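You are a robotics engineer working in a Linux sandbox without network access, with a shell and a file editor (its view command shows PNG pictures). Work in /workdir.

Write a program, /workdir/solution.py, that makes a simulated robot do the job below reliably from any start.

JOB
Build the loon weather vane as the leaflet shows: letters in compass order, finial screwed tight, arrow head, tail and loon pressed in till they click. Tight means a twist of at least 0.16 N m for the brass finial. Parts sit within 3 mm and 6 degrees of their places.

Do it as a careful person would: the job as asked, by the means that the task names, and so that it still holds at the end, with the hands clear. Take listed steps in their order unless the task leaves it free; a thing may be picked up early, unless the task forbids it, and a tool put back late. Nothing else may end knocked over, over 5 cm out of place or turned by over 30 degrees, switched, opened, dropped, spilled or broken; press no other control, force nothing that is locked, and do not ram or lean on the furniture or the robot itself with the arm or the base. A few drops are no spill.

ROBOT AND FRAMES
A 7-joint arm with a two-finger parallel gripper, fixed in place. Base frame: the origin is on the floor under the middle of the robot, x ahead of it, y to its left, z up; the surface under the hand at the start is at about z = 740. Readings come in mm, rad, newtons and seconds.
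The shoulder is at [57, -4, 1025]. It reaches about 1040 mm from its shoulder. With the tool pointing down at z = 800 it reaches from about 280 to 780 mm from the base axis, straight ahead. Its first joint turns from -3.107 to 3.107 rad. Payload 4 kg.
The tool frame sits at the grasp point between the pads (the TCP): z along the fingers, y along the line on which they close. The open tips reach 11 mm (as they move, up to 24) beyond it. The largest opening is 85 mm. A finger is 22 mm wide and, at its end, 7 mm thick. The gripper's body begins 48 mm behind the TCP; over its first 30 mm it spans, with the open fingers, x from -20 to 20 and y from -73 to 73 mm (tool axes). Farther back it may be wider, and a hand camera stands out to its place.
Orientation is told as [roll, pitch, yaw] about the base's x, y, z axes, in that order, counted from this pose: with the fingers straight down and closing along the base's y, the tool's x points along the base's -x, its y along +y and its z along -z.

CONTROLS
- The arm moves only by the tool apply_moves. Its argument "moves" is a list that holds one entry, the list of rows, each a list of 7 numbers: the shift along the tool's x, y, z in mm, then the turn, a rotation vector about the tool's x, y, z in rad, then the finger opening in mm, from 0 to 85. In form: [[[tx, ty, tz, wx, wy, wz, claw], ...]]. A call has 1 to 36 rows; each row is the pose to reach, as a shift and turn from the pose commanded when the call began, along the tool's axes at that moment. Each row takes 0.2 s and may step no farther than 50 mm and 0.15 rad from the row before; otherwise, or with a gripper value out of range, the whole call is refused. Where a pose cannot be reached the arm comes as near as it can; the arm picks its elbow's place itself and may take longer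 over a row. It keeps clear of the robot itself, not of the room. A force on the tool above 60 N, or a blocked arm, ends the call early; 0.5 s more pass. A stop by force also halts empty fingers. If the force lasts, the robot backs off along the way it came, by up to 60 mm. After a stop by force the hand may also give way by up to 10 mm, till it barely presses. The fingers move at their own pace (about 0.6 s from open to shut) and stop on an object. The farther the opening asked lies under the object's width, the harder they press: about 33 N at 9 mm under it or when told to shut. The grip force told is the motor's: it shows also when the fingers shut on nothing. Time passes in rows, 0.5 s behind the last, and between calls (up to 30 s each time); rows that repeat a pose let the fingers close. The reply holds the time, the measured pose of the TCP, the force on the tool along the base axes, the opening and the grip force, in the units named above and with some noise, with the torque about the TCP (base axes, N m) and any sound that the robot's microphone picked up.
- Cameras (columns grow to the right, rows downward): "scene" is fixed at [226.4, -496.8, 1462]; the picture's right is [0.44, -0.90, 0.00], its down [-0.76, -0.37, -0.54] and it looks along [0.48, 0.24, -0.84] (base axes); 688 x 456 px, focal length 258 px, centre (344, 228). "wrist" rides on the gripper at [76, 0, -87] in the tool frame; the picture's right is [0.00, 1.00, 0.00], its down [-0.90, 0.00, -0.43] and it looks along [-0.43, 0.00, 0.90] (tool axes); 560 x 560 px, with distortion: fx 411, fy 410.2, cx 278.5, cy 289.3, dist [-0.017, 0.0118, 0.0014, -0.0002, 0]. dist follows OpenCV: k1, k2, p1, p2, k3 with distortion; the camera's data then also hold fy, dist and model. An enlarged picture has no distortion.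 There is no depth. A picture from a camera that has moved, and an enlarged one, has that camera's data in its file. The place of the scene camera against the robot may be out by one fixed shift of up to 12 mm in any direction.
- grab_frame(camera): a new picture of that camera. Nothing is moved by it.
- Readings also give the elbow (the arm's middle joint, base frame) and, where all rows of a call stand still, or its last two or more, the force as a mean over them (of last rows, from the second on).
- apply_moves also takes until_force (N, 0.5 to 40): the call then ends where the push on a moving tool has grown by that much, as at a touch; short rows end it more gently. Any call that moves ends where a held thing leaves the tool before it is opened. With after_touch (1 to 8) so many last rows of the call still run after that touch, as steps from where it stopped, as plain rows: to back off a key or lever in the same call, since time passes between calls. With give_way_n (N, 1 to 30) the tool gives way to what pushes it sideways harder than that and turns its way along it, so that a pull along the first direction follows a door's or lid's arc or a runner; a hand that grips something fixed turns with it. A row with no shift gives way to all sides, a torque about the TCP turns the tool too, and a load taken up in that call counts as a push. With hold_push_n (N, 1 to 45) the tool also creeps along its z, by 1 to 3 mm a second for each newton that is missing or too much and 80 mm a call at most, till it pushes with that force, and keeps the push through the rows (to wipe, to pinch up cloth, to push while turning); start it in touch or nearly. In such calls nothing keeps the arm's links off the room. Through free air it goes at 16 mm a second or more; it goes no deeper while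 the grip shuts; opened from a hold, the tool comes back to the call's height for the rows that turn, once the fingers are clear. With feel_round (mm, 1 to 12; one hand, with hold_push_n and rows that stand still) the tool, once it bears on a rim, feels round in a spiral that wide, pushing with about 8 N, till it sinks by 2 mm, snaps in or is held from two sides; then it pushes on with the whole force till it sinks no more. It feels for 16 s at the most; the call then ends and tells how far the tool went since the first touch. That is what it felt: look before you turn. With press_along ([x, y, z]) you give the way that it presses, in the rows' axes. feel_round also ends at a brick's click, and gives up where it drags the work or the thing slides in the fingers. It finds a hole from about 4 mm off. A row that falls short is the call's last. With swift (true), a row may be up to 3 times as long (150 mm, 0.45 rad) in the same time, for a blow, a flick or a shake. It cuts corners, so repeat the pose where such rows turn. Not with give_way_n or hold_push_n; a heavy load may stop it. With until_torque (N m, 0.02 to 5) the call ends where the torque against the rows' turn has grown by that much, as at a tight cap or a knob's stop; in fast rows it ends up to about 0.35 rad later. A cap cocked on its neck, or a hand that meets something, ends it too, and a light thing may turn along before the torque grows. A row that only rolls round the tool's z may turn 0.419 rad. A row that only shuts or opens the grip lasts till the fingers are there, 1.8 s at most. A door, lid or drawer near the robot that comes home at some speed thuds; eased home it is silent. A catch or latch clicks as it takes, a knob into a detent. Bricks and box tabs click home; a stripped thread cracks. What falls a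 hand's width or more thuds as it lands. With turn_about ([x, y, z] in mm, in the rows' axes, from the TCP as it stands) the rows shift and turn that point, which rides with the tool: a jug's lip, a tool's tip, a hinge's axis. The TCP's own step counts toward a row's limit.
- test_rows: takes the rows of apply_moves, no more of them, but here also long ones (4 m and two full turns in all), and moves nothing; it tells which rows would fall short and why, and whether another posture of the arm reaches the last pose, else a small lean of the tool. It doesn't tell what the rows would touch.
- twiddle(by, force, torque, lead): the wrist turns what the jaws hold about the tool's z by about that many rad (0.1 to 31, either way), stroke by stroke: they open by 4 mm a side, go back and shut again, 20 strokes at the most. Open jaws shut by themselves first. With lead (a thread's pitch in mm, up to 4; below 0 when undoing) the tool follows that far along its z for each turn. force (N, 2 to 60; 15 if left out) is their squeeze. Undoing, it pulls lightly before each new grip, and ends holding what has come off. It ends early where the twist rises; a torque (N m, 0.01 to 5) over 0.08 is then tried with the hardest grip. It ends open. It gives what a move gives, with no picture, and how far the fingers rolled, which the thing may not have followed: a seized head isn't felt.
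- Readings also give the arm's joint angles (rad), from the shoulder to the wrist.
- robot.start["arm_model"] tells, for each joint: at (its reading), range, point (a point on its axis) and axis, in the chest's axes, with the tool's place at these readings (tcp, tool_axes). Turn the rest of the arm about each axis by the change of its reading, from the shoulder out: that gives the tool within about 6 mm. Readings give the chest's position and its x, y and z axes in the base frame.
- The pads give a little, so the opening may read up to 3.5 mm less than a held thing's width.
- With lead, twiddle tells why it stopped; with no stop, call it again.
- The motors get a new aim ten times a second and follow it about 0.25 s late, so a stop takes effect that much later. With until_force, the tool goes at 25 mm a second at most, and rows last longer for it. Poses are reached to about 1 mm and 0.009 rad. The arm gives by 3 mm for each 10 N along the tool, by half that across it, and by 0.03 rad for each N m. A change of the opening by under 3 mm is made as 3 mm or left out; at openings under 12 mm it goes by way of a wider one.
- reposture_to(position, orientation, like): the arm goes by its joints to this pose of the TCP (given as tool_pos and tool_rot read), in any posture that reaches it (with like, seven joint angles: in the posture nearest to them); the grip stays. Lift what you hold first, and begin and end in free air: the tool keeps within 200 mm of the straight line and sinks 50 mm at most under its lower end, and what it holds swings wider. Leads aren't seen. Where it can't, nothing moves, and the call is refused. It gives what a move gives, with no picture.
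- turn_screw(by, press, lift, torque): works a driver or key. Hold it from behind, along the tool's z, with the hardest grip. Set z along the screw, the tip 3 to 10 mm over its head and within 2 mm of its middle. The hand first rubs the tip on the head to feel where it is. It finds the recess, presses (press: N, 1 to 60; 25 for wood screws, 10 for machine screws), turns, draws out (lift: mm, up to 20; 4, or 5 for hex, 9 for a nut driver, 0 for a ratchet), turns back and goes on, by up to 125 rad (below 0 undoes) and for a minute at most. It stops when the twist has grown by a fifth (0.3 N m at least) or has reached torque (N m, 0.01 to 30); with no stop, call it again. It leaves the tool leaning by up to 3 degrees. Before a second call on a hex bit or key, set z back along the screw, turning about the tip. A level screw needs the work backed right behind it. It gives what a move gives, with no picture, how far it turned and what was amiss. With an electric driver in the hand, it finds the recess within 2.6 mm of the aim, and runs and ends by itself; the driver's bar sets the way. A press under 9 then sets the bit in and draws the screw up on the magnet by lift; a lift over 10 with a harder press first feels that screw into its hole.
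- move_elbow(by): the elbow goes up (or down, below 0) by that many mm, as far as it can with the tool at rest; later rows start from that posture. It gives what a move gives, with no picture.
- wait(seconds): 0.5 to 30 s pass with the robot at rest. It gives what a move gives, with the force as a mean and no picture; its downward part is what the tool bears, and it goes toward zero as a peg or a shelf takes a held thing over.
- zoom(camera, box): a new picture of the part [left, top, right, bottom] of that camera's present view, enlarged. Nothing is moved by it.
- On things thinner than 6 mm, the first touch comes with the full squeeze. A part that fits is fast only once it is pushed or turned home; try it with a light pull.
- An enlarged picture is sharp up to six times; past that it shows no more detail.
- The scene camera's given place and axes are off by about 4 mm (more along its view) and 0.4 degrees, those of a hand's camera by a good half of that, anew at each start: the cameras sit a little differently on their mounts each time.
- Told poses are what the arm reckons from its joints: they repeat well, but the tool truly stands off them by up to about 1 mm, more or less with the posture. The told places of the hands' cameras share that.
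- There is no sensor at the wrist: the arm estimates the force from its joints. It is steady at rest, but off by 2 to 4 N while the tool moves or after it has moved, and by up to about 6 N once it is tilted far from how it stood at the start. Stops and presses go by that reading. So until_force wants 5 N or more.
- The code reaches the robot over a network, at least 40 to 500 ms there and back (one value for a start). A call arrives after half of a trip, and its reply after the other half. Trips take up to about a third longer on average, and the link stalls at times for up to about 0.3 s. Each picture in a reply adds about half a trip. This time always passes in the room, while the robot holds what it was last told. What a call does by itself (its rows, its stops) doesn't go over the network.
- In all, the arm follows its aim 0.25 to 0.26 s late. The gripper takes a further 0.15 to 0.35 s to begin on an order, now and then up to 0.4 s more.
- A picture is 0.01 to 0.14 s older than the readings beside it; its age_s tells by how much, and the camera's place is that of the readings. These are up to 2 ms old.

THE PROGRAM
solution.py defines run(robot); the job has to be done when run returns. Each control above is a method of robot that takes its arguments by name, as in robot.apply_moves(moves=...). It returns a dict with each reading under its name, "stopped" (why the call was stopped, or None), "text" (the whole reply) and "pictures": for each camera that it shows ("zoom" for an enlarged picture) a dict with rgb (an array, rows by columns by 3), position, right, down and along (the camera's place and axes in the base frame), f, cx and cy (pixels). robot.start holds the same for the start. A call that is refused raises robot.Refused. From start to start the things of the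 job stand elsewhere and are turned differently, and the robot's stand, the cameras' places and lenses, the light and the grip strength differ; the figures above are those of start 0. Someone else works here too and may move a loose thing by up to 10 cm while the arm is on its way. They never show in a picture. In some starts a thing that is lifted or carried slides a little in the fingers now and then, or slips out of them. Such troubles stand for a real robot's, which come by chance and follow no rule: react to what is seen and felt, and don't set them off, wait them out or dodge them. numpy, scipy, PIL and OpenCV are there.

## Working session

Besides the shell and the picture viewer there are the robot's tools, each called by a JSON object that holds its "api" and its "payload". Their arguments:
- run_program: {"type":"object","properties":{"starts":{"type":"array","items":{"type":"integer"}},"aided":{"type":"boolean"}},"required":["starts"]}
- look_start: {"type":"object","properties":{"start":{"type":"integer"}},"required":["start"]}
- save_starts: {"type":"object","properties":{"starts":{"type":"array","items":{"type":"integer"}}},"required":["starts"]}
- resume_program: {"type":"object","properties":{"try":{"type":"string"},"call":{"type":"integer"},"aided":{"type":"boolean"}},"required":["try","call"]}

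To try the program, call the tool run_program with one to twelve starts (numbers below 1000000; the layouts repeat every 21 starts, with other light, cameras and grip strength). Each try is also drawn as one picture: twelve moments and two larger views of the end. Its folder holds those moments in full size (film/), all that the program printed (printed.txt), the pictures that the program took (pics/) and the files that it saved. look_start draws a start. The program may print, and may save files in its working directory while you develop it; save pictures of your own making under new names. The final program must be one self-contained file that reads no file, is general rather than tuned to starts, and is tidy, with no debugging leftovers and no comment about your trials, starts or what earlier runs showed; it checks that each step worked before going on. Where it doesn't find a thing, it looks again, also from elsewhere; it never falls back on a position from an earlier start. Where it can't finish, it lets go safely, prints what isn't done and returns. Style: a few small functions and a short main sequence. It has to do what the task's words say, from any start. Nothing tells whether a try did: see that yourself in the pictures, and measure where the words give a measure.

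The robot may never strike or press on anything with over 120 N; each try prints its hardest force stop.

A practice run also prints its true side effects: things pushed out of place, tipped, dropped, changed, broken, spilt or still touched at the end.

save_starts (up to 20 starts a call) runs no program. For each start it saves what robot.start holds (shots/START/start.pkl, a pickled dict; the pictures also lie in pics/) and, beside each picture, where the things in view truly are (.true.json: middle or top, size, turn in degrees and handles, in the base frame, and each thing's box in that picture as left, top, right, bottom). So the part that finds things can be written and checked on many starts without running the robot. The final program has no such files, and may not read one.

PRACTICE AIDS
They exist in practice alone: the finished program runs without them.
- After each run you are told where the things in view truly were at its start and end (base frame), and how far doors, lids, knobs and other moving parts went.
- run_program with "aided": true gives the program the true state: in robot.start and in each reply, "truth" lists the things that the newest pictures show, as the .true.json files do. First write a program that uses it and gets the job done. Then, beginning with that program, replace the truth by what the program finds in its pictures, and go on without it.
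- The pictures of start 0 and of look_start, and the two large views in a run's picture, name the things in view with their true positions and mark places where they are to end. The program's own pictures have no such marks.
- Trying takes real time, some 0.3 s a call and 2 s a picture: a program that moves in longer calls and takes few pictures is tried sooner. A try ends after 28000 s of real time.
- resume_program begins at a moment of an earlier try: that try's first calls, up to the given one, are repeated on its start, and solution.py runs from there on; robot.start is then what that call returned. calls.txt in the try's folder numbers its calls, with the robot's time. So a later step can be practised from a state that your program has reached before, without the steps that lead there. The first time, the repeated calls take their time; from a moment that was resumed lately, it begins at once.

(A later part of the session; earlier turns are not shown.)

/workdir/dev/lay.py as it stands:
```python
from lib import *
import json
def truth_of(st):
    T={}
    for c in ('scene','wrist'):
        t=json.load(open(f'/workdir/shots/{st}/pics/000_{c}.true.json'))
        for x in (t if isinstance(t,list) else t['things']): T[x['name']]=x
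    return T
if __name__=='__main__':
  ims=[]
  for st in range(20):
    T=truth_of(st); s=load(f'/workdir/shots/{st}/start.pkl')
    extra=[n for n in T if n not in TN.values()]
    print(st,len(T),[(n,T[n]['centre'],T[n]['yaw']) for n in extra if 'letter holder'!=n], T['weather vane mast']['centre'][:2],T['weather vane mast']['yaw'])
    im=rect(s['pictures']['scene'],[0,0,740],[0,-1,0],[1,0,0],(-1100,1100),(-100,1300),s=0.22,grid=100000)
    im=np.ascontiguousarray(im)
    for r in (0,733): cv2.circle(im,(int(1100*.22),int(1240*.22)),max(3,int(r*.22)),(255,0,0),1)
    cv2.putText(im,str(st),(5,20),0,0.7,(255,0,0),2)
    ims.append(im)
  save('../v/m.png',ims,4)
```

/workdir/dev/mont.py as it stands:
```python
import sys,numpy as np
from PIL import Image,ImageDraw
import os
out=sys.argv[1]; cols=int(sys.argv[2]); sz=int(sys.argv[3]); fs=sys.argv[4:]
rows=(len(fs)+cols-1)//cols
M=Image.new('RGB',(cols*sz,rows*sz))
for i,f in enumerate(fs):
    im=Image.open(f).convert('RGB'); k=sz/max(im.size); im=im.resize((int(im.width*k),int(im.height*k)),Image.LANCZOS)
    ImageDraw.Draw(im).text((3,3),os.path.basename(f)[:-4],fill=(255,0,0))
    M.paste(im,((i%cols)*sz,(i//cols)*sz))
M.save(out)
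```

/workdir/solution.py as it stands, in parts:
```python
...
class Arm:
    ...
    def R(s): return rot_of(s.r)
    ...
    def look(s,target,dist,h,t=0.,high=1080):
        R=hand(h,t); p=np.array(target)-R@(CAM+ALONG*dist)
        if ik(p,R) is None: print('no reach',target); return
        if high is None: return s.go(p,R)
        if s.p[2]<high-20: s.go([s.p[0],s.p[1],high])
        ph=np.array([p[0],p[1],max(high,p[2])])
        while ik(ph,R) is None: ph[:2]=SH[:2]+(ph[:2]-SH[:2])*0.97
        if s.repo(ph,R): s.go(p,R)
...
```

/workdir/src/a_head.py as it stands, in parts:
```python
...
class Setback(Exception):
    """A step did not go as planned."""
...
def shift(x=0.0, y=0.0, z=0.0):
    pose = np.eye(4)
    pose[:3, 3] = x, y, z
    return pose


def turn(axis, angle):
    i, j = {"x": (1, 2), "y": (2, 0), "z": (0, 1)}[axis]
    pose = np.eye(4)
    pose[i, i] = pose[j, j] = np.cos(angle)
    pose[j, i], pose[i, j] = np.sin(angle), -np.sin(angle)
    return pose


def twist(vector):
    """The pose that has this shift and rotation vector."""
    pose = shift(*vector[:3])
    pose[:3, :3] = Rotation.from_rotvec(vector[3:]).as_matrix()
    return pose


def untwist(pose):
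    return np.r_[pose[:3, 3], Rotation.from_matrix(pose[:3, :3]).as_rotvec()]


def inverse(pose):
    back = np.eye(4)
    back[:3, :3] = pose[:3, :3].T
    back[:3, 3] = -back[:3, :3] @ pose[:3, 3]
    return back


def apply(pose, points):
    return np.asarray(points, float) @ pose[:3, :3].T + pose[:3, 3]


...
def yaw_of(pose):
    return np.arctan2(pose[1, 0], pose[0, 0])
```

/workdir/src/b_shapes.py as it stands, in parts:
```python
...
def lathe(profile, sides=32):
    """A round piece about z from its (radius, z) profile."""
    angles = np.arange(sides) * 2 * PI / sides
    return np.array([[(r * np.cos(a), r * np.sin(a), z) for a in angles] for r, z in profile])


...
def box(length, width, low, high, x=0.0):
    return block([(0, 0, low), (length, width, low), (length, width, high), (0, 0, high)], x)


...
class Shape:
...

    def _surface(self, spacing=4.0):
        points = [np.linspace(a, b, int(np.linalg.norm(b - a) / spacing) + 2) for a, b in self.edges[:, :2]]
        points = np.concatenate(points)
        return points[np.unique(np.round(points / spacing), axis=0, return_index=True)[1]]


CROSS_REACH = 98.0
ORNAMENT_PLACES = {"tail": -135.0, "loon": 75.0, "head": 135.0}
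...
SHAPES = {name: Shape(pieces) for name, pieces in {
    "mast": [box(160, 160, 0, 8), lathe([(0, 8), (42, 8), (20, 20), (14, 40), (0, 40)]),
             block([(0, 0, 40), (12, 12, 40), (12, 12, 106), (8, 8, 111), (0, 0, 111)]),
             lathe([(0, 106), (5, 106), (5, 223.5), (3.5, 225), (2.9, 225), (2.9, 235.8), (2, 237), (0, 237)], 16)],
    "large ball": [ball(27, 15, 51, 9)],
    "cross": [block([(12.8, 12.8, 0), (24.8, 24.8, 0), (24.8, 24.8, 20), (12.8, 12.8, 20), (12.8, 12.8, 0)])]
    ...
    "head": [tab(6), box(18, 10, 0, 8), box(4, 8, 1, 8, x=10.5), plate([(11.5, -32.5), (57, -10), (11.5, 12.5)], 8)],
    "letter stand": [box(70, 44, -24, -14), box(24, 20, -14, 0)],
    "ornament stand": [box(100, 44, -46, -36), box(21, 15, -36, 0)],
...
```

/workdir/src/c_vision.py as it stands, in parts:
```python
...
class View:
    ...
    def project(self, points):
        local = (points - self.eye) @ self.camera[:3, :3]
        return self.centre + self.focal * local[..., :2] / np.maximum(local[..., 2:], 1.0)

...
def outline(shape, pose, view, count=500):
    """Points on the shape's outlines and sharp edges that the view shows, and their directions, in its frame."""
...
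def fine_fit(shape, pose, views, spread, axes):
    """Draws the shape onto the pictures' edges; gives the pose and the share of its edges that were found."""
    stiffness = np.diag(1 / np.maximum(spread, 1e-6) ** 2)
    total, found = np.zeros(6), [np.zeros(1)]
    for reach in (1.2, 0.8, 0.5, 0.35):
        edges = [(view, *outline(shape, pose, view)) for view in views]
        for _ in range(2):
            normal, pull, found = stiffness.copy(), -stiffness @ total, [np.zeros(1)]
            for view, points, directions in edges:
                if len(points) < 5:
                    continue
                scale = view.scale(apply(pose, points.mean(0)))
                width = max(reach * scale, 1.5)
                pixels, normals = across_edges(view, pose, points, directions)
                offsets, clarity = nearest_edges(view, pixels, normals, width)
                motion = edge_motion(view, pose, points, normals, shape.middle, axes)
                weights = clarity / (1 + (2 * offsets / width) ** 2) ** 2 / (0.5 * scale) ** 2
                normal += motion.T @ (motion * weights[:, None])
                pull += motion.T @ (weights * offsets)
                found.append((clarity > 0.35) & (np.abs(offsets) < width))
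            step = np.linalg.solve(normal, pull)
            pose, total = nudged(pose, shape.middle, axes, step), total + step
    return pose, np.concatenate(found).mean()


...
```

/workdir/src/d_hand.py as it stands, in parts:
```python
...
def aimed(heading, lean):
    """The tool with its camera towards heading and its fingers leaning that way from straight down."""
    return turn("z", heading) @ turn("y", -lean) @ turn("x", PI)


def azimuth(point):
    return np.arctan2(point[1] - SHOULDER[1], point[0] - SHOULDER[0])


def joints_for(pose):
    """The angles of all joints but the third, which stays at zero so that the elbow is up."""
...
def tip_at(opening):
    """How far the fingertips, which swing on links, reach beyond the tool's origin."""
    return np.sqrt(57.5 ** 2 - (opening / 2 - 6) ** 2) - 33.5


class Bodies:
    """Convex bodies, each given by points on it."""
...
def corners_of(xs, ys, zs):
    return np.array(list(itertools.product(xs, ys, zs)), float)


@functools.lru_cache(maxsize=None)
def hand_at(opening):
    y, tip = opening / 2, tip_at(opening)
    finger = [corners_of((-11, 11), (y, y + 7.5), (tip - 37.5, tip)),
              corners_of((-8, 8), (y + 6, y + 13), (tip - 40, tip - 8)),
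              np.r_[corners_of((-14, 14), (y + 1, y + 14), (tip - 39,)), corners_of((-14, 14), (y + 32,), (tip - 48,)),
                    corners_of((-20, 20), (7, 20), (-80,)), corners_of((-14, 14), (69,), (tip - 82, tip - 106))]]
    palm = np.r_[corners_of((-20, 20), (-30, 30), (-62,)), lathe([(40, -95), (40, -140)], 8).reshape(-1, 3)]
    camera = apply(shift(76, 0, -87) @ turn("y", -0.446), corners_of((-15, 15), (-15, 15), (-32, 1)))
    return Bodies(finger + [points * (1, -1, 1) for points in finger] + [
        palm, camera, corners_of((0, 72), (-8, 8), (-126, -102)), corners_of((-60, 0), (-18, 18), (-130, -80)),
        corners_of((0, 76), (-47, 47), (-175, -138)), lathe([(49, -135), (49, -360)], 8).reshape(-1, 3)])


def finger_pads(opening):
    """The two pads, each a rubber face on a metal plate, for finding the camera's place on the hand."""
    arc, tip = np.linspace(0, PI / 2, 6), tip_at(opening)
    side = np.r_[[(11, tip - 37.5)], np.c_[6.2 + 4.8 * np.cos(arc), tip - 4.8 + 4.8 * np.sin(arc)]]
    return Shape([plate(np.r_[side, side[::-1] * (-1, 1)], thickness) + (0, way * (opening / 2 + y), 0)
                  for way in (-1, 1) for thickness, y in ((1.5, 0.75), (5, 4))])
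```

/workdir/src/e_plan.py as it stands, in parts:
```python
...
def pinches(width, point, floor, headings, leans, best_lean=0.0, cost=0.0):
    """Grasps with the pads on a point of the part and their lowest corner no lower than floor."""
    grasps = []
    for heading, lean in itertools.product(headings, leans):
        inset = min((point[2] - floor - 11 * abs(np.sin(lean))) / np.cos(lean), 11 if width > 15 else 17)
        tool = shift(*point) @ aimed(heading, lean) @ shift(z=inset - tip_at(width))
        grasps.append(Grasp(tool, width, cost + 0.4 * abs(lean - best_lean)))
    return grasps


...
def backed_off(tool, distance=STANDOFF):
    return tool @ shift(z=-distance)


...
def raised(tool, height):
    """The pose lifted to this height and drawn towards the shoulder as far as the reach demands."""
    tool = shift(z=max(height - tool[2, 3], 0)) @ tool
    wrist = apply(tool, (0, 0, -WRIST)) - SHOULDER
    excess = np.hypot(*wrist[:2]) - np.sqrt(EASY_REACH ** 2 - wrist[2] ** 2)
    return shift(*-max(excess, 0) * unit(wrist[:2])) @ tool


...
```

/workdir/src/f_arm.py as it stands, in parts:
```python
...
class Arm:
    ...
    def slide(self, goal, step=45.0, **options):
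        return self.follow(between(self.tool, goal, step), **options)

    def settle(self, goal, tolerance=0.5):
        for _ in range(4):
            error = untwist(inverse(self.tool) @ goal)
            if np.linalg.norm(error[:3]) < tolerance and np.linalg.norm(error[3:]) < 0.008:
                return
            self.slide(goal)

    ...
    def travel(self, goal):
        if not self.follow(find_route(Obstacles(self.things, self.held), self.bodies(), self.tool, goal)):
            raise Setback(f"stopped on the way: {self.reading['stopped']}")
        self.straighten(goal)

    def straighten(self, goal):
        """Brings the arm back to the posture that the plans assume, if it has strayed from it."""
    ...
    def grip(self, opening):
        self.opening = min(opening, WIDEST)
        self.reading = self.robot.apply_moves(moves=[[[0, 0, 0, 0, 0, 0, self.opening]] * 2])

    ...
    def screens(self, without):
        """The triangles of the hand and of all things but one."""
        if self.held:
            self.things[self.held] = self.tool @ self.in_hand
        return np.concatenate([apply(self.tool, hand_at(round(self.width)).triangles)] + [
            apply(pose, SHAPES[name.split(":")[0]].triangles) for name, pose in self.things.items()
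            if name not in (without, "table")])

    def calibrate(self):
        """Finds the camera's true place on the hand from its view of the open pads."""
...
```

View /workdir/v/m.png

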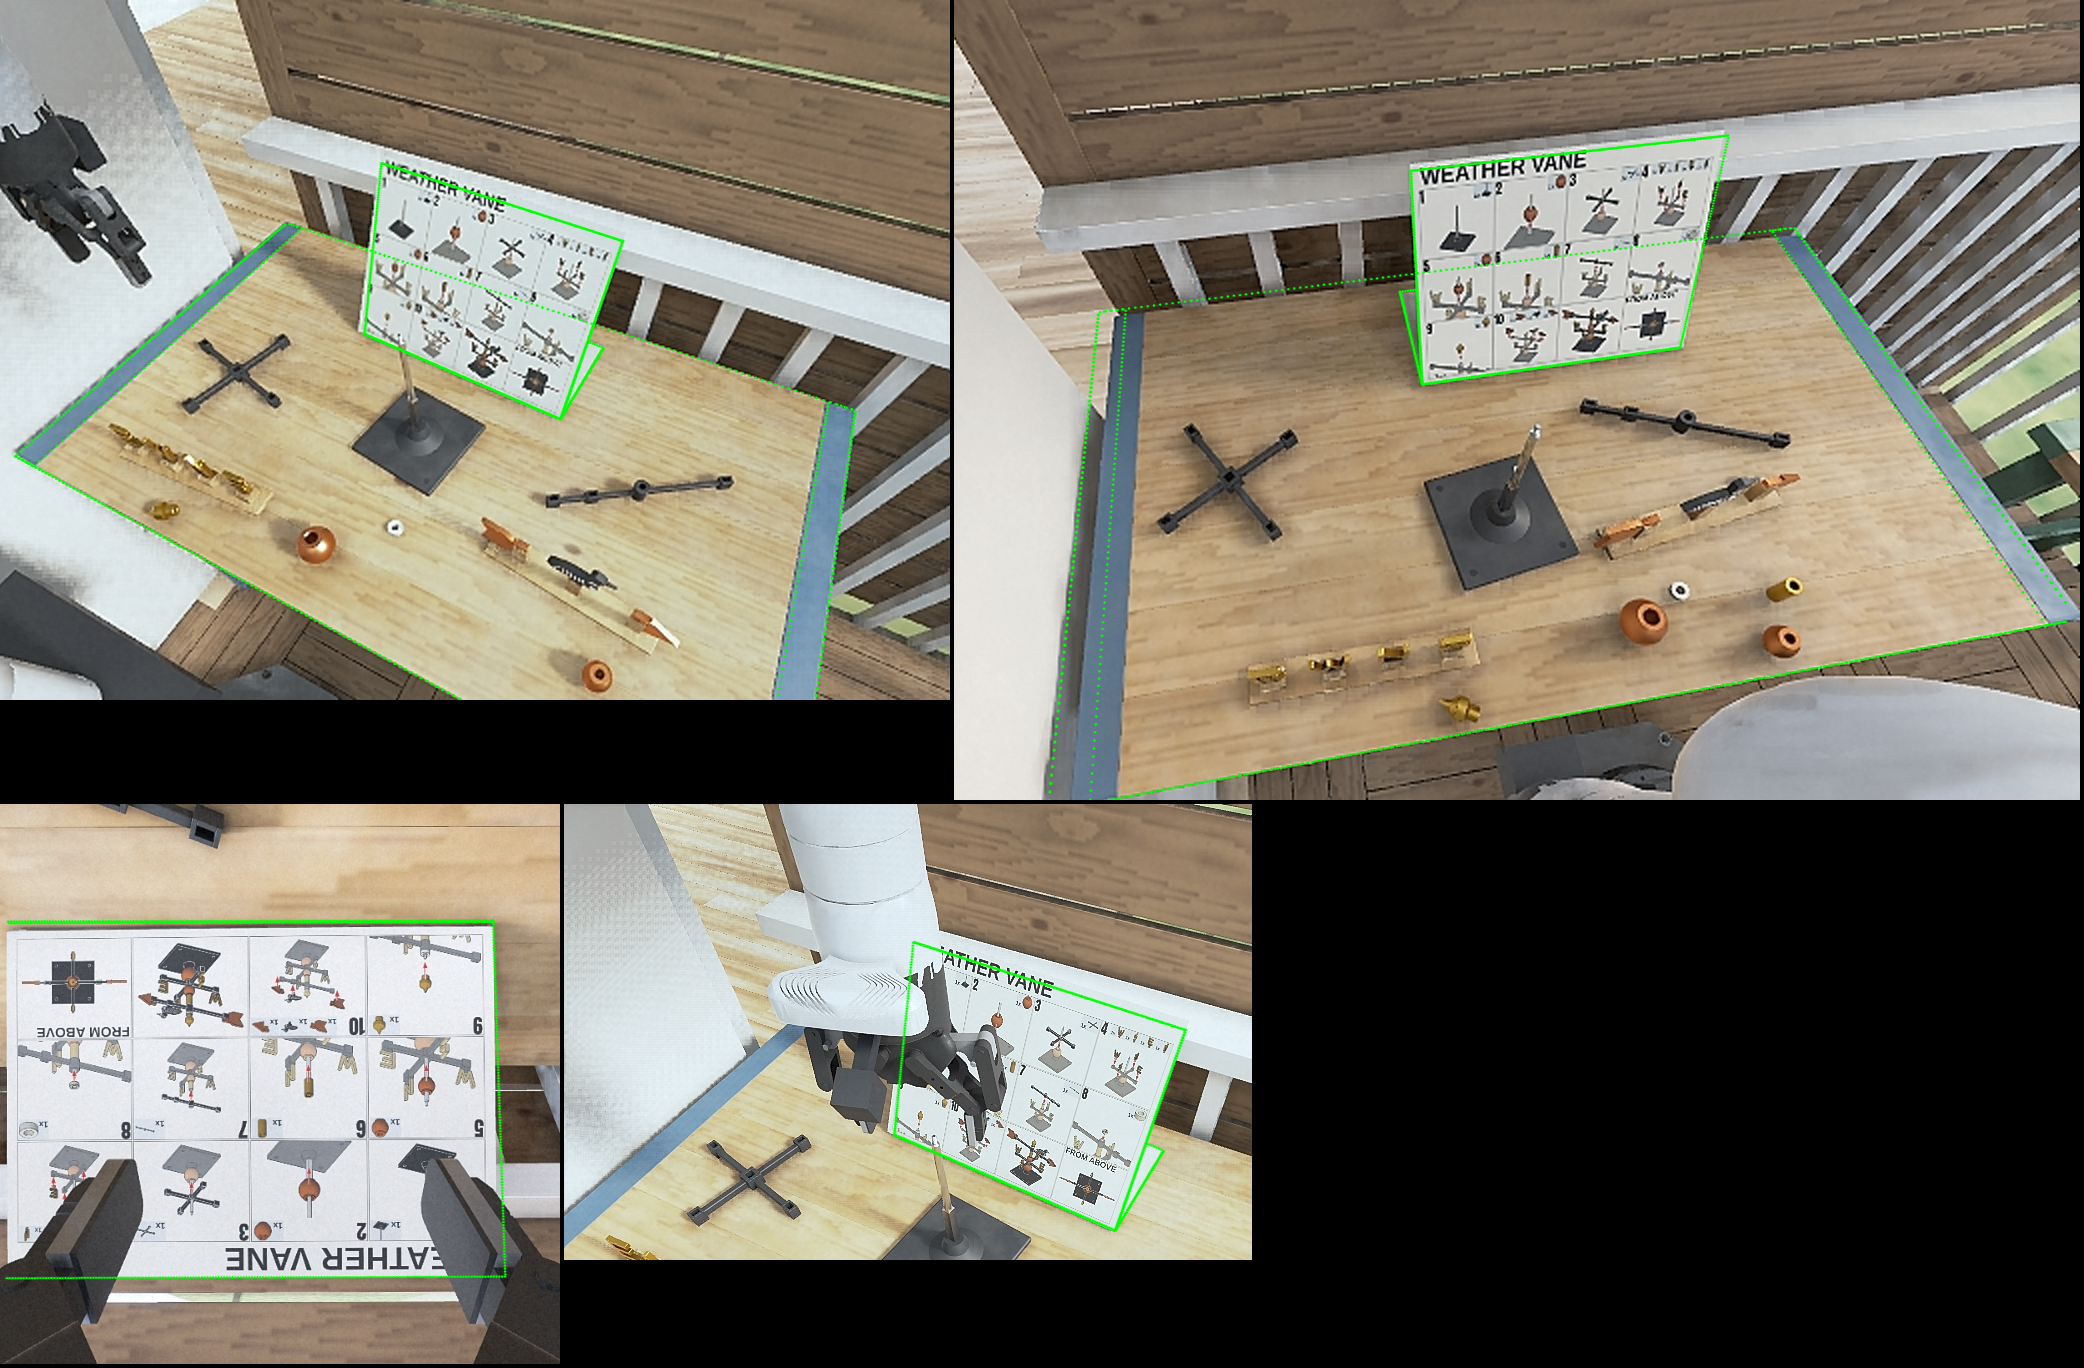

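```bash
cd /workdir && python - <<'EOF'
s=open('src/b_shapes.py').read()
a=s.index('    def _surface'); b=s.index('CROSS_REACH = ')
s=s[:a]+'''    def _surface(self):
        spacing, points = max(4.0, self.radius / 20), []
        for triangle in self.triangles:
            count = int(np.linalg.norm(triangle - np.roll(triangle, 1, 0), axis=1).max() / spacing) + 1
            i, j = np.triu_indices(count + 1)
            points.append(np.c_[i, j - i, count - j] @ triangle / count)
        points = np.concatenate(points)
        return points[np.unique(np.round(points / spacing), axis=0, return_index=True)[1]]


'''+s[b:]
s=s.replace('''    "letter stand":''','''    "leaflet": [apply(shift(0, -95, 1) @ turn("x", -0.47), box(420, 2, 0, 297)), box(420, 193, 0, 2)],
    "letter stand":''')
open('src/b_shapes.py','w').write(s)
EOF
cat > src/h_job.py <<'EOF'
# ---------------------------------------------------------------- the steps

STACK = {"large ball": 40, "cross": 91, "small ball": 111, "sleeve": 146, "shaft": 187, "ring": 215, "finial": 225}
MAST_TOP = 237.0
ROUND = ("large ball", "small ball", "sleeve", "ring")


def measure(arm, name, spread, point=None, size=None, axes=np.eye(3)):
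    """Looks at a thing and corrects its pose; gives the share of its edges that showed."""
    shape, pose = SHAPES[name], arm.things[name]
    view = arm.look(apply(pose, shape.middle if point is None else point), size or 2 * shape.radius + 25)
    view.screens = arm.screens(name)
    arm.things[name], share = fit(shape, pose, [view], spread, axes)
    return share


def centred(in_hand, grasp, name):
    """The part's pose in the hand once the pads have squared it and brought it to the middle."""
    planned = inverse(grasp.tool)
    error = untwist(in_hand @ grasp.tool)
    return twist(error * (1, 0, 1, 0, 1, 0)) @ planned


def measure_held(arm):
    name = arm.held
    arm.things[name] = arm.tool @ arm.in_hand
    share = measure(arm, name, (2, 0.3, 2, 0.003, 0.03, 0.003), axes=arm.tool[:3, :3])
    arm.in_hand = inverse(arm.tool) @ arm.things[name]
    return share


def pick(arm, name, grasp, pose):
    arm.opening, arm.things[name] = grasp.width + FINGER_ROOM, pose
    arm.travel(backed_off(pose @ grasp.tool, 75))
    measure(arm, name, (8, 8, 0, 0, 0, 0 if name in ROUND else 0.08))
    tool = arm.things[name] @ grasp.tool
    arm.slide(backed_off(tool, 35))
    if not arm.slide(tool, until_force=10):
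        raise Setback(f"touched something while reaching for the {name}")
    arm.settle(tool, 0.8)
    arm.grip(0)
    if abs(arm.width - grasp.width) > 4:
        raise Setback(f"missed the {name}")
    arm.held, arm.in_hand = name, centred(inverse(arm.tool) @ arm.things[name], grasp, name)
    arm.slide(shift(z=35) @ arm.tool, 12)
    measure_held(arm)


def release(arm):
    name = arm.held
    arm.things[name] = arm.tool @ arm.in_hand
    arm.held = None
    arm.grip(arm.width + RELEASE_ROOM + 1)
    arm.slide(backed_off(arm.tool, 40), 15)


def lower_onto(arm, host, seat, rise):
    arm.travel(shift(z=rise + 12) @ arm.things[host] @ seat @ inverse(arm.in_hand))
    if host == "mast":
        measure(arm, host, (4, 4, 0, 0, 0, 0.03), (0, 0, 60), 300)
    else:
        measure(arm, host, (2, 2, 0.5, 0.03, 0.03, 0.07), seat[:3, 3] / 2, 200)
        measure(arm, host, (0.5, 0.5, 0.5, 0.003, 0.003, 0.003), seat[:3, 3], 70)
    measure_held(arm)
    goal = arm.things[host] @ seat @ inverse(arm.in_hand)
    arm.settle(shift(z=rise + 4) @ goal)
    arm.slide(shift(z=-1.5) @ goal, 3 if rise < 30 else 5, until_force=8)
    return (arm.tool - goal)[2, 3]


def thread_on(arm, name):
    rise = MAST_TOP - STACK[name]
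    mast = arm.things["mast"]
    seats = [mast @ shift(z=STACK[name]) @ turn("z", k * PI / 12) for k in range(0, 24, 6 if name == "cross" else 1)]
    cost, grasp, pose, seat = choose_grasp(arm.things, name, seats, rise + 12)
    pick(arm, name, grasp, pose)
    left = lower_onto(arm, "mast", inverse(mast) @ seat, rise)
    release(arm)
    measure(arm, name, (1, 1, 4, 0.02, 0.02, 0.07))
    return left


def socket_seat(k, name):
    """The seat of a letter on the cross whose arm k points north."""
    arm_angle = k * PI / 2 - "NESW".index(name) * PI / 2
    return turn("z", arm_angle) @ shift(CROSS_REACH, 0, 20) @ turn("z", PI if name in "SW" else 0)


def plug_in(arm, name, host, seat):
    cost, grasp, pose, _ = choose_grasp(arm.things, name, [arm.things[host] @ seat], 26)
    pick(arm, name, grasp, pose)
    left = lower_onto(arm, host, seat, 14)
    release(arm)
    measure(arm, name, (1, 1, 4, 0.02, 0.02, 0.07))
    return left


EOF
cat > dev/debug.py <<'EOF'
# ---- development only
import pickle as _pk, time as _tm
np.set_printoptions(precision=2,suppress=True,linewidth=190)
TN={'mast':'weather vane mast','large ball':'large copper ball','cross':'compass cross','N':'north letter','E':'east letter','S':'south letter','W':'west letter','small ball':'small copper ball','sleeve':'long brass sleeve','shaft':'arrow shaft','ring':'white bearing ring','finial':'brass finial','tail':'arrow tail','loon':'loon figure','head':'arrow head','leaflet':'leaflet'}
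TRUTH={}; _N=[0]; SAVE_VIEWS=True
def true_pose(n):
    t=TRUTH[TN[n]]; R=turn('z',np.radians(t['yaw']))
    if t['tilt']>60: R=R@(turn('y',PI/2) if n=='finial' else turn('x',PI/2))
    elif n=='head': R=R@turn('y',np.radians(t['tilt']))
    return shift(*t['centre'])@R@shift(*-SHAPES[n].middle)
def _name(shape): return next((n for n,s in SHAPES.items() if s is shape),'other')
_fit=fit
def fit(shape,pose,views,spread,axes=np.eye(3)):
    P,q=_fit(shape,pose,views,spread,axes); n=_name(shape); _N[0]+=1
    d=axes.T@(apply(P,shape.middle)-apply(pose,shape.middle)); w=np.degrees(axes.T@Rotation.from_matrix(P[:3,:3]@pose[:3,:3].T).as_rotvec())
    t=TRUTH.get(TN.get(n))
    print(f'  fit{_N[0]:03d} {n} q={q:.2f} d={d} w={w} at={apply(P,shape.middle)} yaw={np.degrees(yaw_of(P)):.1f}', f"true={t['centre']} {t['yaw']} {t['tilt']}" if t else '')
    if SAVE_VIEWS:
        v=views[0]; im=np.ascontiguousarray((255*(v.rgb/255.)**(1/1.3)).astype(np.uint8)); p,_=outline(shape,P,v,700)
        for u in v.project(apply(P,p)): cv2.circle(im,tuple(np.round(u*8).astype(int)),5,(0,255,0),-1,cv2.LINE_AA,3)
        tag=f"f{_N[0]:03d}_{n.replace(' ','')}"
        cv2.imwrite(tag+'.jpg',im[...,::-1])
        _pk.dump(dict(name=n,pose=pose,result=P,spread=spread,axes=axes,truth=t,views=[(cv2.imencode('.png',v.rgb)[1],v.camera,v.focal,v.centre,v.screens.astype(np.float32)) for v in views]),open(tag+'.pkl','wb'))
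    return P,q
class Spy:
    def __init__(s,robot):
        s._r=robot; s.start=robot.start; s.Refused=robot.Refused; s._n=0; s._note(robot.start)
    def _note(s,r):
        for t in r.get('truth') or []: TRUTH[t['name']]=t
    def __getattr__(s,k):
        f=getattr(s._r,k)
        def call(**kw):
            r=f(**kw); s._note(r); s._n+=1
            if 'tool_pos' in r:
                rows=kw.get('moves',[[]])[0]; opts={a:b for a,b in kw.items() if a not in('moves','like','position','orientation')}
                head=r['text'].split('clock')[0].strip()[:260].replace('\n',' ')
                extra={a:b for a,b in r.items() if a not in ('stopped','text','clock','tool_pos','tool_rot','contact_force','ft_torque','grip_width','grasp_force','joint angles','elbow','truth','pictures','chest position','chest axes')}
                print(f"#{s._n} t={r['clock']:.0f} {k[:7]} n={len(rows)} {opts or ''} p={np.array(r['tool_pos'])} F={np.array(r['contact_force'])} T={np.array(r['ft_torque'])} g={r['grip_width']}/{r['grasp_force']} q={np.array(r['joint angles'])}",r['stopped'] or '',head,extra or '')
            return r
        return call
def aided_things(arm,table,leaflet):
    for n in TN:
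        if TN[n] in TRUTH:
            P=true_pose(n)
            if n not in('finial','head','tail','loon','N','E','S','W') and P[2,3]<745: P[2,3]=TABLE_TOP
            arm.things[n]=P
    for n in 'NESW':
        if arm.things[n][2,3]<780: arm.things[n][2,3]=764; arm.things['letter stand:'+n]=arm.things[n].copy()
    for n in ORNAMENT_PLACES:
        if arm.things[n][2,3]<800:
            arm.things[n][2,3]=786; arm.things['ornament stand:'+n]=shift(*arm.things[n][:3,3])@turn('z',yaw_of(arm.things[n]))
    arm.things['table']=shift(table[0],table[1],TABLE_TOP)@turn('z',table[2])
    arm.things['leaflet']=shift(leaflet[0],leaflet[1],TABLE_TOP)@turn('z',np.radians(leaflet[2]))
_choose=choose_grasp
def choose_grasp(things,name,*a,**k):
    t=_tm.process_time(); r=_choose(things,name,*a,**k)
    if r[1] is not None:
        g=r[1].tool; z=(r[2]@g)[:3]
        print(f'PLAN {name} cost={r[0]:.2f} at={g[:3,3]} lean={np.degrees(np.arcsin(z[2,0])):.0f} qpick={joints_for(r[2]@g)} qplace={joints_for(r[3]@g)} cpu={_tm.process_time()-t:.1f}')
    else: print('PLAN',name,'none')
    return r
EOF
cat > dev/x1.py <<'EOF'
def run(robot):
    arm=Arm(Spy(robot))
    aided_things(arm,(599,251,0),(821,154,-90))
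    print('cal',arm.calibrate(),untwist(arm.mount))
    arm.slide(shift(z=60)@arm.tool)
    arm.straighten(raised(shift(*arm.tool[:3,3])@aimed(azimuth(arm.tool[:3,3]),0),0))
    for n in ('large ball','cross'): print('LEFT',n,thread_on(arm,n))
    for n in 'WSEN': print('LEFT',n,plug_in(arm,n,'cross',socket_seat(0,n)))
    for n in ('small ball','sleeve','shaft','ring'): print('LEFT',n,thread_on(arm,n))
EOF
cat > dev/build.sh <<'EOF'
#!/bin/bash
# build.sh [extra dev files...]
cd /workdir
{ cat src/[a-z]_*.py; for f in "$@"; do echo; cat dev/$f.py; done; } > solution.py
python -m py_compile solution.py && wc -l solution.py
EOF
chmod +x dev/build.sh; dev/build.sh debug x1
cd dev && cat > p1.py <<'EOF'
from lay import *
exec(open('debug.py').read())
TRUTH.update(truth_of(2))
class A: things={}
aided_things(A,(599,251,0),(821,154,-90)); th=A.things
print({n:len(s.points) for n,s in SHAPES.items()})
def th_on(name):
    mast=th['mast']; seats=[mast @ shift(z=STACK[name]) @ turn("z", k * PI / 12) for k in range(0, 24, 6 if name == "cross" else 1)]
    c,g,p,s=choose_grasp(th,name,seats,MAST_TOP-STACK[name]+12); th[name]=s if s is not None else seats[0]
for n in ('large ball','cross'): th_on(n)
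for n in 'WSEN':
    s=th['cross']@socket_seat(0,n); choose_grasp(th,n,[s],26); th[n]=s
for n in ('small ball','sleeve','shaft','ring'): th_on(n)
EOF
time python p1.py
```

```text
885 solution.py
{'mast': 1124, 'large ball': 908, 'cross': 824, 'N': 289, 'E': 285, 'S': 291, 'W': 329, 'small ball': 432, 'sleeve': 264, 'shaft': 388, 'ring': 104, 'finial': 251, 'tail': 491, 'loon': 508, 'head': 286, 'leaflet': 1421, 'letter stand': 649, 'ornament stand': 989}
PLAN large ball cost=0.77 at=[ 6.87  0.   31.66] lean=-48 qpick=[1.14 0.93 1.88 0.63 1.09 0.26] qplace=[ 0.15  0.87  1.78 -1.18  0.94 -0.62] cpu=2.4
PLAN cross cost=0.82 at=[55.32  0.   28.39] lean=-24 qpick=[0.96 1.21 0.77 0.23 0.79 2.61] qplace=[ 0.27  0.64  1.71 -0.58  0.82 -1.29] cpu=0.3
PLAN W cost=0.35 at=[-0.   -0.   34.96] lean=0 qpick=[1.1  0.95 1.17 0.   1.03 0.47] qplace=[ 0.54  0.87  1.04  0.    1.24 -0.4 ] cpu=0.2
PLAN S cost=0.35 at=[-0.   -0.   34.96] lean=0 qpick=[0.97 0.72 1.68 0.   0.74 0.6 ] qplace=[0.77 0.77 1.22 0.   1.14 0.94] cpu=0.2
PLAN E cost=0.44 at=[ 1.16 -0.   36.26] lean=8 qpick=[ 1.12  1.    1.05 -0.07  0.97  0.49] qplace=[ 0.78  0.43  1.88  0.13  0.72 -0.73] cpu=0.2
PLAN N cost=0.37 at=[ 0.    0.   34.96] lean=0 qpick=[ 1.05  0.82  1.45 -0.    0.87 -2.62] qplace=[ 0.44  0.59  1.59 -0.    0.96 -1.87] cpu=0.2
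PLAN small ball cost=1.41 at=[ 7.91  0.   26.89] lean=-40 qpick=[0.54 0.83 2.09 0.39 0.91 0.13] qplace=[ 0.22  0.77  1.54 -0.78  1.13 -0.93] cpu=1.5
PLAN sleeve cost=0.73 at=[-3.55  0.   38.36] lean=16 qpick=[ 0.18  0.59  2.24  0.38  0.55 -2.71] qplace=[ 0.78  0.64  1.4   0.3   1.16 -1.82] cpu=2.7
PLAN shaft cost=0.42 at=[-29.    -0.    25.97] lean=0 qpick=[-0.04  0.83  1.58 -0.    0.73 -1.91] qplace=[0.63 0.66 1.22 0.   1.26 0.29] cpu=5.4
PLAN ring cost=0.89 at=[ 5.86  0.   27.4 ] lean=-16 qpick=[ 0.3   0.7   1.99 -0.06  0.73 -0.1 ] qplace=[0.79 0.59 1.29 0.29 1.31 1.37] cpu=1.9
real	0m11.846s
user	0m15.648s
sys	0m0.152s
```

{"api": "run_program", "payload": {"starts": [2], "aided": true}}

```text
start 2: the program crashed; ended at 57 s after 26 calls; force stops 0; side effects: wv cross is still touched; picture: runs/010_start2/film.png
truly, at the start (base frame, mm): weather vane mast middle [492.0, 305.0, 858.0], turned 98.0 degrees; large copper ball middle [326.0, 175.0, 765.0], turned 170.0 degrees; compass cross middle [604.0, 656.0, 750.0], turned 32.0 degrees; north letter middle [335.0, 475.0, 780.0], turned -90.0 degrees; east letter middle [335.0, 615.0, 780.0], turned -90.0 degrees; south letter middle [335.0, 405.0, 780.0], turned -90.0 degrees; west letter middle [335.0, 545.0, 781.0], turned -90.0 degrees; small copper ball middle [279.0, 19.0, 758.0], turned 119.0 degrees; long brass sleeve middle [335.0, -12.0, 761.0], turned -80.0 degrees; arrow shaft middle [590.0, 5.0, 754.0], turned 68.0 degrees; white bearing ring middle [358.0, 107.0, 744.0], turned -171.0 degrees; brass finial middle [271.0, 411.0, 754.0], turned 60.0 degrees; arrow head middle [468.0, -66.0, 777.0], turned -82.0 degrees; loon figure middle [452.0, 45.0, 804.0], turned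 -82.0 degrees; arrow tail middle [436.0, 158.0, 776.0], turned -82.0 degrees; letter holder middle [335.0, 510.0, 752.0], turned -90.0 degrees
truly, at the end (base frame, mm): weather vane mast middle [492.0, 305.0, 858.0], turned 98.0 degrees; large copper ball middle [492.0, 306.0, 805.0], turned -43.0 degrees; compass cross middle [603.0, 658.0, 750.0], turned 31.0 degrees; north letter middle [335.0, 475.0, 780.0], turned -90.0 degrees; east letter middle [335.0, 615.0, 780.0], turned -90.0 degrees; south letter middle [335.0, 405.0, 780.0], turned -90.0 degrees; west letter middle [335.0, 545.0, 781.0], turned -90.0 degrees; arrow shaft middle [590.0, 5.0, 754.0], turned 68.0 degrees; brass finial middle [271.0, 411.0, 754.0], turned 60.0 degrees; arrow head middle [468.0, -66.0, 777.0], turned -82.0 degrees; loon figure middle [452.0, 45.0, 804.0], turned -82.0 degrees; arrow tail middle [436.0, 158.0, 776.0], turned -82.0 degrees; letter holder middle [335.0, 510.0, 752.0], turned -90.0 degrees
 g=61.2/0.0 q=[ 0.45  0.55  0.56  1.73 -1.14  1.4  -0.89]   {"joints allow a turn about the tool's z of": [2.269, -5.76]}
  fit006 large ball q=0.00 d=[ 0.   0.  -4.2] w=[-0.   -0.   -4.07] at=[488.49 303.18 960.16] yaw=-87.7 true=[492.0, 306.0, 805.0] -43.0 0
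LEFT large ball 158.83252624417014
PLAN cross cost=1.00 at=[73.32  0.   28.39] lean=-24 qpick=[0.97 1.16 0.88 0.25 0.73 2.57] qplace=[ 0.22  0.62  1.76 -0.59  0.81 -1.26] cpu=0.8
#20 t=46 apply_m n=36  p=[ 537.9  528.7 1068.2] F=[-1.9  0.2  1.2] T=[-0.06 -0.26  0.05] g=23.9/0.0 q=[ 0.85  0.85  0.08  0.51 -0.08  1.49  2.06]   {"joints allow a turn about the tool's z of": [5.236, -1.047]}
#21 t=50 apply_m n=15  p=[515.9 600.3 837.3] F=[-2.5  0.7  0.8] T=[-0.09 -0.11  0.14] g=23.9/0.0 q=[1.04 1.   0.13 1.02 0.09 0.76 2.65]   {"joints allow a turn about the tool's z of": [6.283, -0.698]}
  fit007 cross q=0.00 d=[-8.72 -8.72  0.  ] w=[ 0.   0.  -4.6] at=[595.28 647.28 750.  ] yaw=-152.6 true=[604.0, 656.0, 750.0] 32.0 0
#23 t=52 apply_m n=1  p=[518.3 608.2 801.4] F=[-0.9 -0.8  0.5] T=[ 0.02 -0.19  0.1 ] g=23.9/0.0 q=[1.07 1.07 0.17 0.98 0.1  0.73 2.54]   {"joints allow a turn about the tool's z of": [6.109, -0.873]}
#24 t=54 apply_m n=1 {'until_force': 10} p=[531.1 612.3 767.4] F=[-0.8  0.1 -0.4] T=[-0.02 -0.1   0.12] g=23.9/0.1 q=[1.06 1.15 0.16 0.93 0.1  0.71 2.53]   {"joints allow a turn about the tool's z of": [6.109, -0.873]}
#25 t=56 apply_m n=1  p=[529.8 614.1 768. ] F=[-2.7 -1.6  2.7] T=[ 0.24 -0.24  0.06] g=23.9/0.1 q=[1.06 1.15 0.16 0.92 0.1  0.72 2.53]   {"joints allow a turn about the tool's z of": [6.109, -0.873]}
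#26 t=57 apply_m n=2  p=[529.3 613.6 768. ] F=[-1.1 -0.7  3. ] T=[ 0.15 -0.13 -0.06] g=16.0/26.8 q=[1.06 1.15 0.16 0.91 0.1  0.73 2.54]   {'mean force': [-1.71, -0.93, 2.47], "joints allow a turn about the tool's z of": [6.109, -0.873]}
Traceback (most recent call last):
  File "solution.py", line 883, in run
    for n in ('large ball','cross'): print('LEFT',n,thread_on(arm,n))
                                                    ~~~~~~~~~^^^^^^^
  File "solution.py", line 792, in thread_on
    pick(arm, name, grasp, pose)
    ~~~~^^^^^^^^^^^^^^^^^^^^^^^^
  File "solution.py", line 759, in pick
    raise Setback(f"missed the {name}")
<run_path>.Setback: missed the cross
```

```bash
cd /workdir && cut -c1-250 runs/010_start2/printed.txt | sed 's/{"joints allow.*//' | head -30; python dev/mont.py v/m.png 4 400 runs/010_start2/f00*.jpg
```

```text
  fit001 other q=0.93 d=[ 1.05  0.28 -1.31] w=[ 0.  0. -0.] at=[ 172.05  427.28 1050.25] yaw=180.0 
cal True [ 76.96  -0.71 -88.21  -0.35  -0.35   1.54]
#3 t=2 apply_m n=2  p=[ 171.2  427.  1103.9] F=[-1.9  0.4 -0.9] T=[-0.06 -0.3   0.04] g=85.1/0.0 q=[ 1.32  0.3   0.01  1.31 -0.    1.53  1.83]   
#4 t=8 repostu n=0  p=[ 171.   427.  1103.8] F=[-2.1 -0.7  1.5] T=[ 0.08 -0.32 -0.1 ] g=85.1/0.2 q=[ 1.29  0.31 -0.03  1.3   0.01  1.53  0.  ]   
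PLAN large ball cost=0.77 at=[ 6.87  0.   31.66] lean=-48 qpick=[1.14 0.93 1.88 0.63 1.09 0.26] qplace=[ 0.15  0.87  1.78 -1.18  0.94 -0.62] cpu=1.7
#5 t=13 apply_m n=13  p=[305.2 233.5 822. ] F=[-2.4 -1.8  1.7] T=[ 0.47 -0.2   0.31] g=67.3/0.0 q=[1.22 0.87 0.   1.74 0.53 1.29 0.35]   
  fit002 large ball q=0.00 d=[-8.5 -8.5  0. ] w=[0. 0. 0.] at=[317.5 166.5 765.5] yaw=110.0 true=[326.0, 175.0, 765.0] 170.0 0
#7 t=15 apply_m n=2  p=[305.5 197.4 795.5] F=[-2.7 -1.5  1.9] T=[ 0.36 -0.26  0.6 ] g=67.3/0.1 q=[1.2  0.88 0.02 1.86 0.57 1.15 0.29]   
#8 t=17 apply_m n=1 {'until_force': 10} p=[314.9 172.9 771.5] F=[-3.  -1.7  1.7] T=[ 0.32 -0.26  0.43] g=67.3/0.2 q=[1.17 0.92 0.04 1.93 0.61 1.05 0.26]   
#9 t=19 apply_m n=2  p=[314.9 172.7 771.6] F=[-3.3 -2.2  1.8] T=[ 0.36 -0.25  0.48] g=53.2/26.6 q=[1.17 0.92 0.04 1.93 0.61 1.05 0.27]   {'mean force': [-3.15, -2.05, 1.8], "joints allow a turn about the tool's z of": [4.538, -3.491]}
#10 t=20 apply_m n=3  p=[315.  172.5 806.3] F=[-3.9 -1.3  0.8] T=[ 0.23 -0.28  0.51] g=53.2/26.6 q=[1.16 0.84 0.03 1.93 0.6  1.11 0.3 ]   
  fit003 large ball q=0.00 d=[-2.1 -0.  -2.1] w=[ 0. -0.  0.] at=[317.26 166.33 803.17] yaw=110.1 true=[317.0, 168.0, 800.0] 161.0 0
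#12 t=29 apply_m n=36  p=[ 493.9  299.4 1017.1] F=[-1.8 -0.3 -1. ] T=[ 0.24 -0.02 -0.24] g=53.2/26.7 q=[ 0.51  0.55  0.55  1.63 -1.12  1.41 -1.01]   
  fit004 mast q=0.00 d=[-4.31 -4.31  0.  ] w=[ 0.    0.   -1.84] at=[487.69 300.69 858.5 ] yaw=96.2 true=[492.0, 305.0, 858.0] 98.0 0
  fit005 large ball q=0.00 d=[-2.1  0.  -2.1] w=[ 0. -0.  0.] at=[ 493.    305.75 1016.92] yaw=-82.0 true=[493.0, 305.0, 1011.0] -31.0 0
#15 t=30 apply_m n=1  p=[ 488.5  294.5 1007. ] F=[-0.1  0.2 -0.6] T=[0.09 0.1  0.05] g=53.2/26.9 q=[ 0.51  0.53  0.55  1.7  -1.15  1.37 -0.97]   
#16 t=33 apply_m n=36 {'until_force': 8} p=[489.2 296.8 964.5] F=[1.3 4.4 1.4] T=[-0.04  0.04 -0.22] g=53.2/27.1 q=[ 0.51  0.6   0.54  1.76 -1.21  1.33 -0.86] stopped in row 11: the force on the tool changed by as much as was asked; the commanded pos
#17 t=35 apply_m n=2  p=[489.4 297.1 965. ] F=[0.  0.6 1. ] T=[-0.03  0.11 -0.12] g=61.2/0.1 q=[ 0.51  0.6   0.55  1.75 -1.2   1.32 -0.86]   {'mean force': [-0.25, 0.46, 1.13], "joints allow a turn about the tool's z of": [2.269, -4.014]}
#18 t=36 apply_m n=3  p=[490.8 264.5 992. ] F=[-1.3  1.  -1. ] T=[ 0.08  0.04 -0.12] g=61.2/0.0 q=[ 0.45  0.55  0.56  1.73 -1.14  1.4  -0.89]   
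  fit006 large ball q=0.00 d=[ 0.   0.  -4.2] w=[-0.   -0.   -4.07] at=[488.49 303.18 960.16] yaw=-87.7 true=[492.0, 306.0, 805.0] -43.0 0
LEFT large ball 158.83252624417014
PLAN cross cost=1.00 at=[73.32  0.   28.39] lean=-24 qpick=[0.97 1.16 0.88 0.25 0.73 2.57] qplace=[ 0.22  0.62  1.76 -0.59  0.81 -1.26] cpu=0.8
#20 t=46 apply_m n=36  p=[ 537.9  528.7 1068.2] F=[-1.9  0.2  1.2] T=[-0.06 -0.26  0.05] g=23.9/0.0 q=[ 0.85  0.85  0.08  0.51 -0.08  1.49  2.06]   
#21 t=50 apply_m n=15  p=[515.9 600.3 837.3] F=[-2.5  0.7  0.8] T=[-0.09 -0.11  0.14] g=23.9/0.0 q=[1.04 1.   0.13 1.02 0.09 0.76 2.65]   
  fit007 cross q=0.00 d=[-8.72 -8.72  0.  ] w=[ 0.   0.  -4.6] at=[595.28 647.28 750.  ] yaw=-152.6 true=[604.0, 656.0, 750.0] 32.0 0
#23 t=52 apply_m n=1  p=[518.3 608.2 801.4] F=[-0.9 -0.8  0.5] T=[ 0.02 -0.19  0.1 ] g=23.9/0.0 q=[1.07 1.07 0.17 0.98 0.1  0.73 2.54]   
#24 t=54 apply_m n=1 {'until_force': 10} p=[531.1 612.3 767.4] F=[-0.8  0.1 -0.4] T=[-0.02 -0.1   0.12] g=23.9/0.1 q=[1.06 1.15 0.16 0.93 0.1  0.71 2.53]   
#25 t=56 apply_m n=1  p=[529.8 614.1 768. ] F=[-2.7 -1.6  2.7] T=[ 0.24 -0.24  0.06] g=23.9/0.1 q=[1.06 1.15 0.16 0.92 0.1  0.72 2.53]   
#26 t=57 apply_m n=2  p=[529.3 613.6 768. ] F=[-1.1 -0.7  3. ] T=[ 0.15 -0.13 -0.06] g=16.0/26.8 q=[1.06 1.15 0.16 0.91 0.1  0.73 2.54]   {'mean force': [-1.71, -0.93, 2.47], "joints allow a turn about the tool's z of": [6.109, -0.873]}
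Traceback (most recent call last):
```

View /workdir/v/m.png

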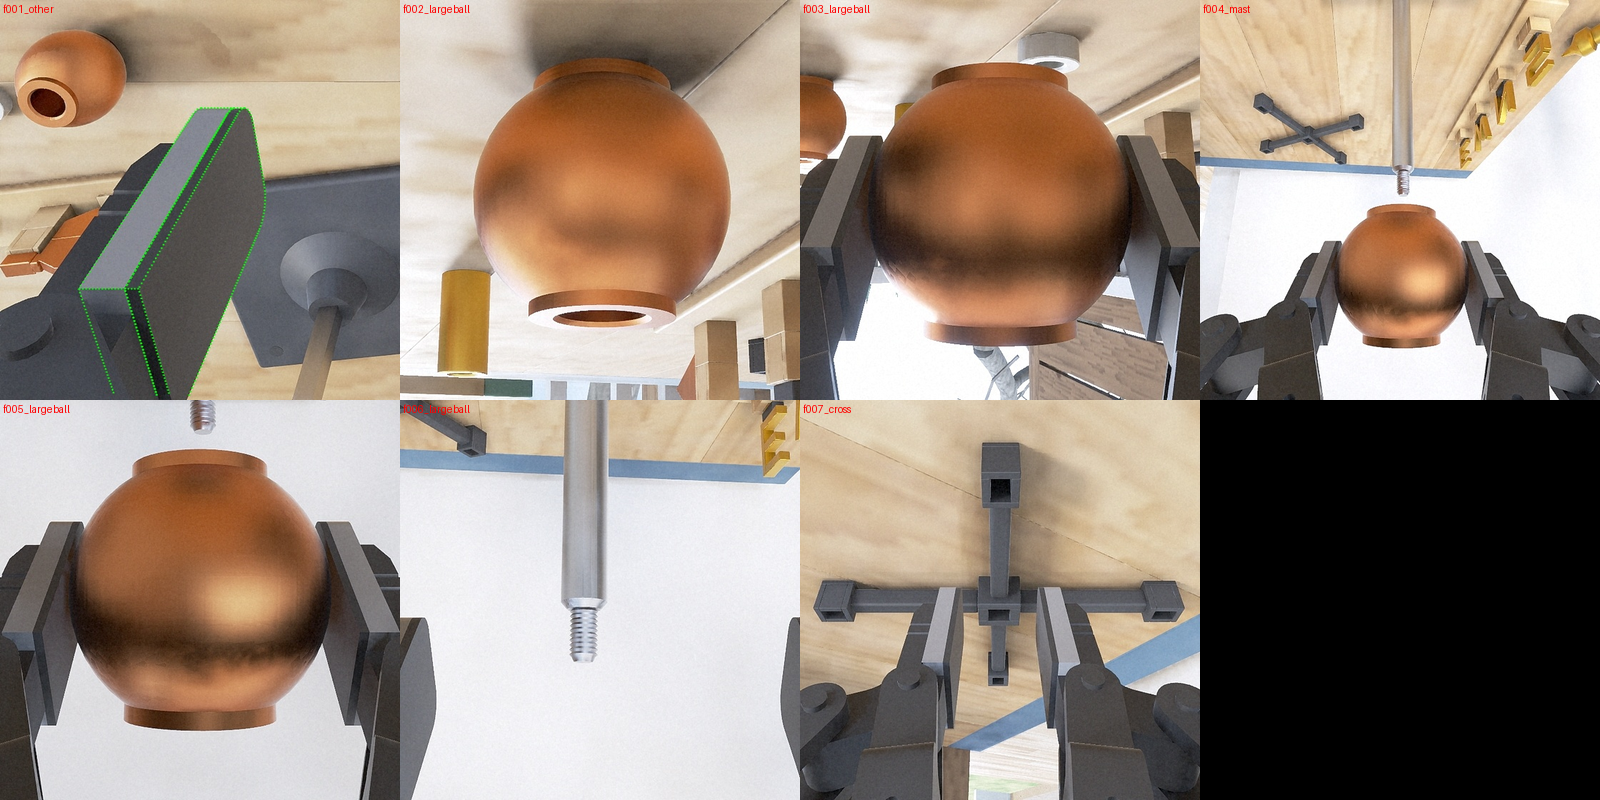

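```bash
cd /workdir && python - <<'EOF'
s=open('src/d_hand.py').read()
a=s.index('@functools.lru_cache'); b=s.index('def finger_pads')
s=s[:a]+'''@functools.lru_cache(maxsize=None)
def fingers_at(opening):
    y, tip = opening / 2, tip_at(opening)
    finger = [corners_of((-11, 11), (y, y + 7.5), (tip - 37.5, tip)),
              corners_of((-8, 8), (y + 6, y + 13), (tip - 40, tip - 8)),
              np.r_[corners_of((-14, 14), (y + 1, y + 14), (tip - 39,)), corners_of((-14, 14), (y + 32,), (tip - 48,)),
                    corners_of((-20, 20), (7, 20), (-80,)), corners_of((-14, 14), (69,), (tip - 82, tip - 106))]]
    return Bodies(finger + [points * (1, -1, 1) for points in finger])


@functools.lru_cache(maxsize=None)
def hand_at(opening):
    palm = np.r_[corners_of((-20, 20), (-30, 30), (-60,)), lathe([(40, -95), (40, -140)], 8).reshape(-1, 3)]
    camera = apply(shift(76, 0, -87) @ turn("y", -0.446), corners_of((-15, 15), (-15, 15), (-32, 1)))
    fittings = [corners_of((0, 72), (-8, 8), (-126, -102)), corners_of((-60, 0), (-18, 18), (-130, -80)),
                corners_of((0, 76), (-47, 47), (-175, -138))]
    wrist = lathe([(49, -135), (49, -360)], 8).reshape(-1, 3)
    return Bodies(fingers_at(opening).groups + fittings + [palm, camera, wrist])


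'''+s[b:]
open('src/d_hand.py','w').write(s)
s=open('src/f_arm.py').read()
s=s.replace("apply(self.tool, hand_at(round(self.width)).triangles)","apply(self.tool, fingers_at(round(self.width)).triangles)")
open('src/f_arm.py','w').write(s)
s=open('src/c_vision.py').read()
s=s.replace("/ (0.5 * scale) ** 2\n","/ scale ** 2 * 300 / len(points)\n")
open('src/c_vision.py','w').write(s)
s=open('dev/debug.py').read()
s=s.replace("'chest position','chest axes')}","'chest position','chest axes','mean force') and not a.startswith('joints allow')}")
open('dev/debug.py','w').write(s)
s=open('src/e_plan.py').read()
s=s.replace("0.4 * abs(lean - best_lean)","0.4 * abs(lean - best_lean) + max(-lean, 0)")
open('src/e_plan.py','w').write(s)
EOF
dev/build.sh debug x1
```

```text
891 solution.py
```

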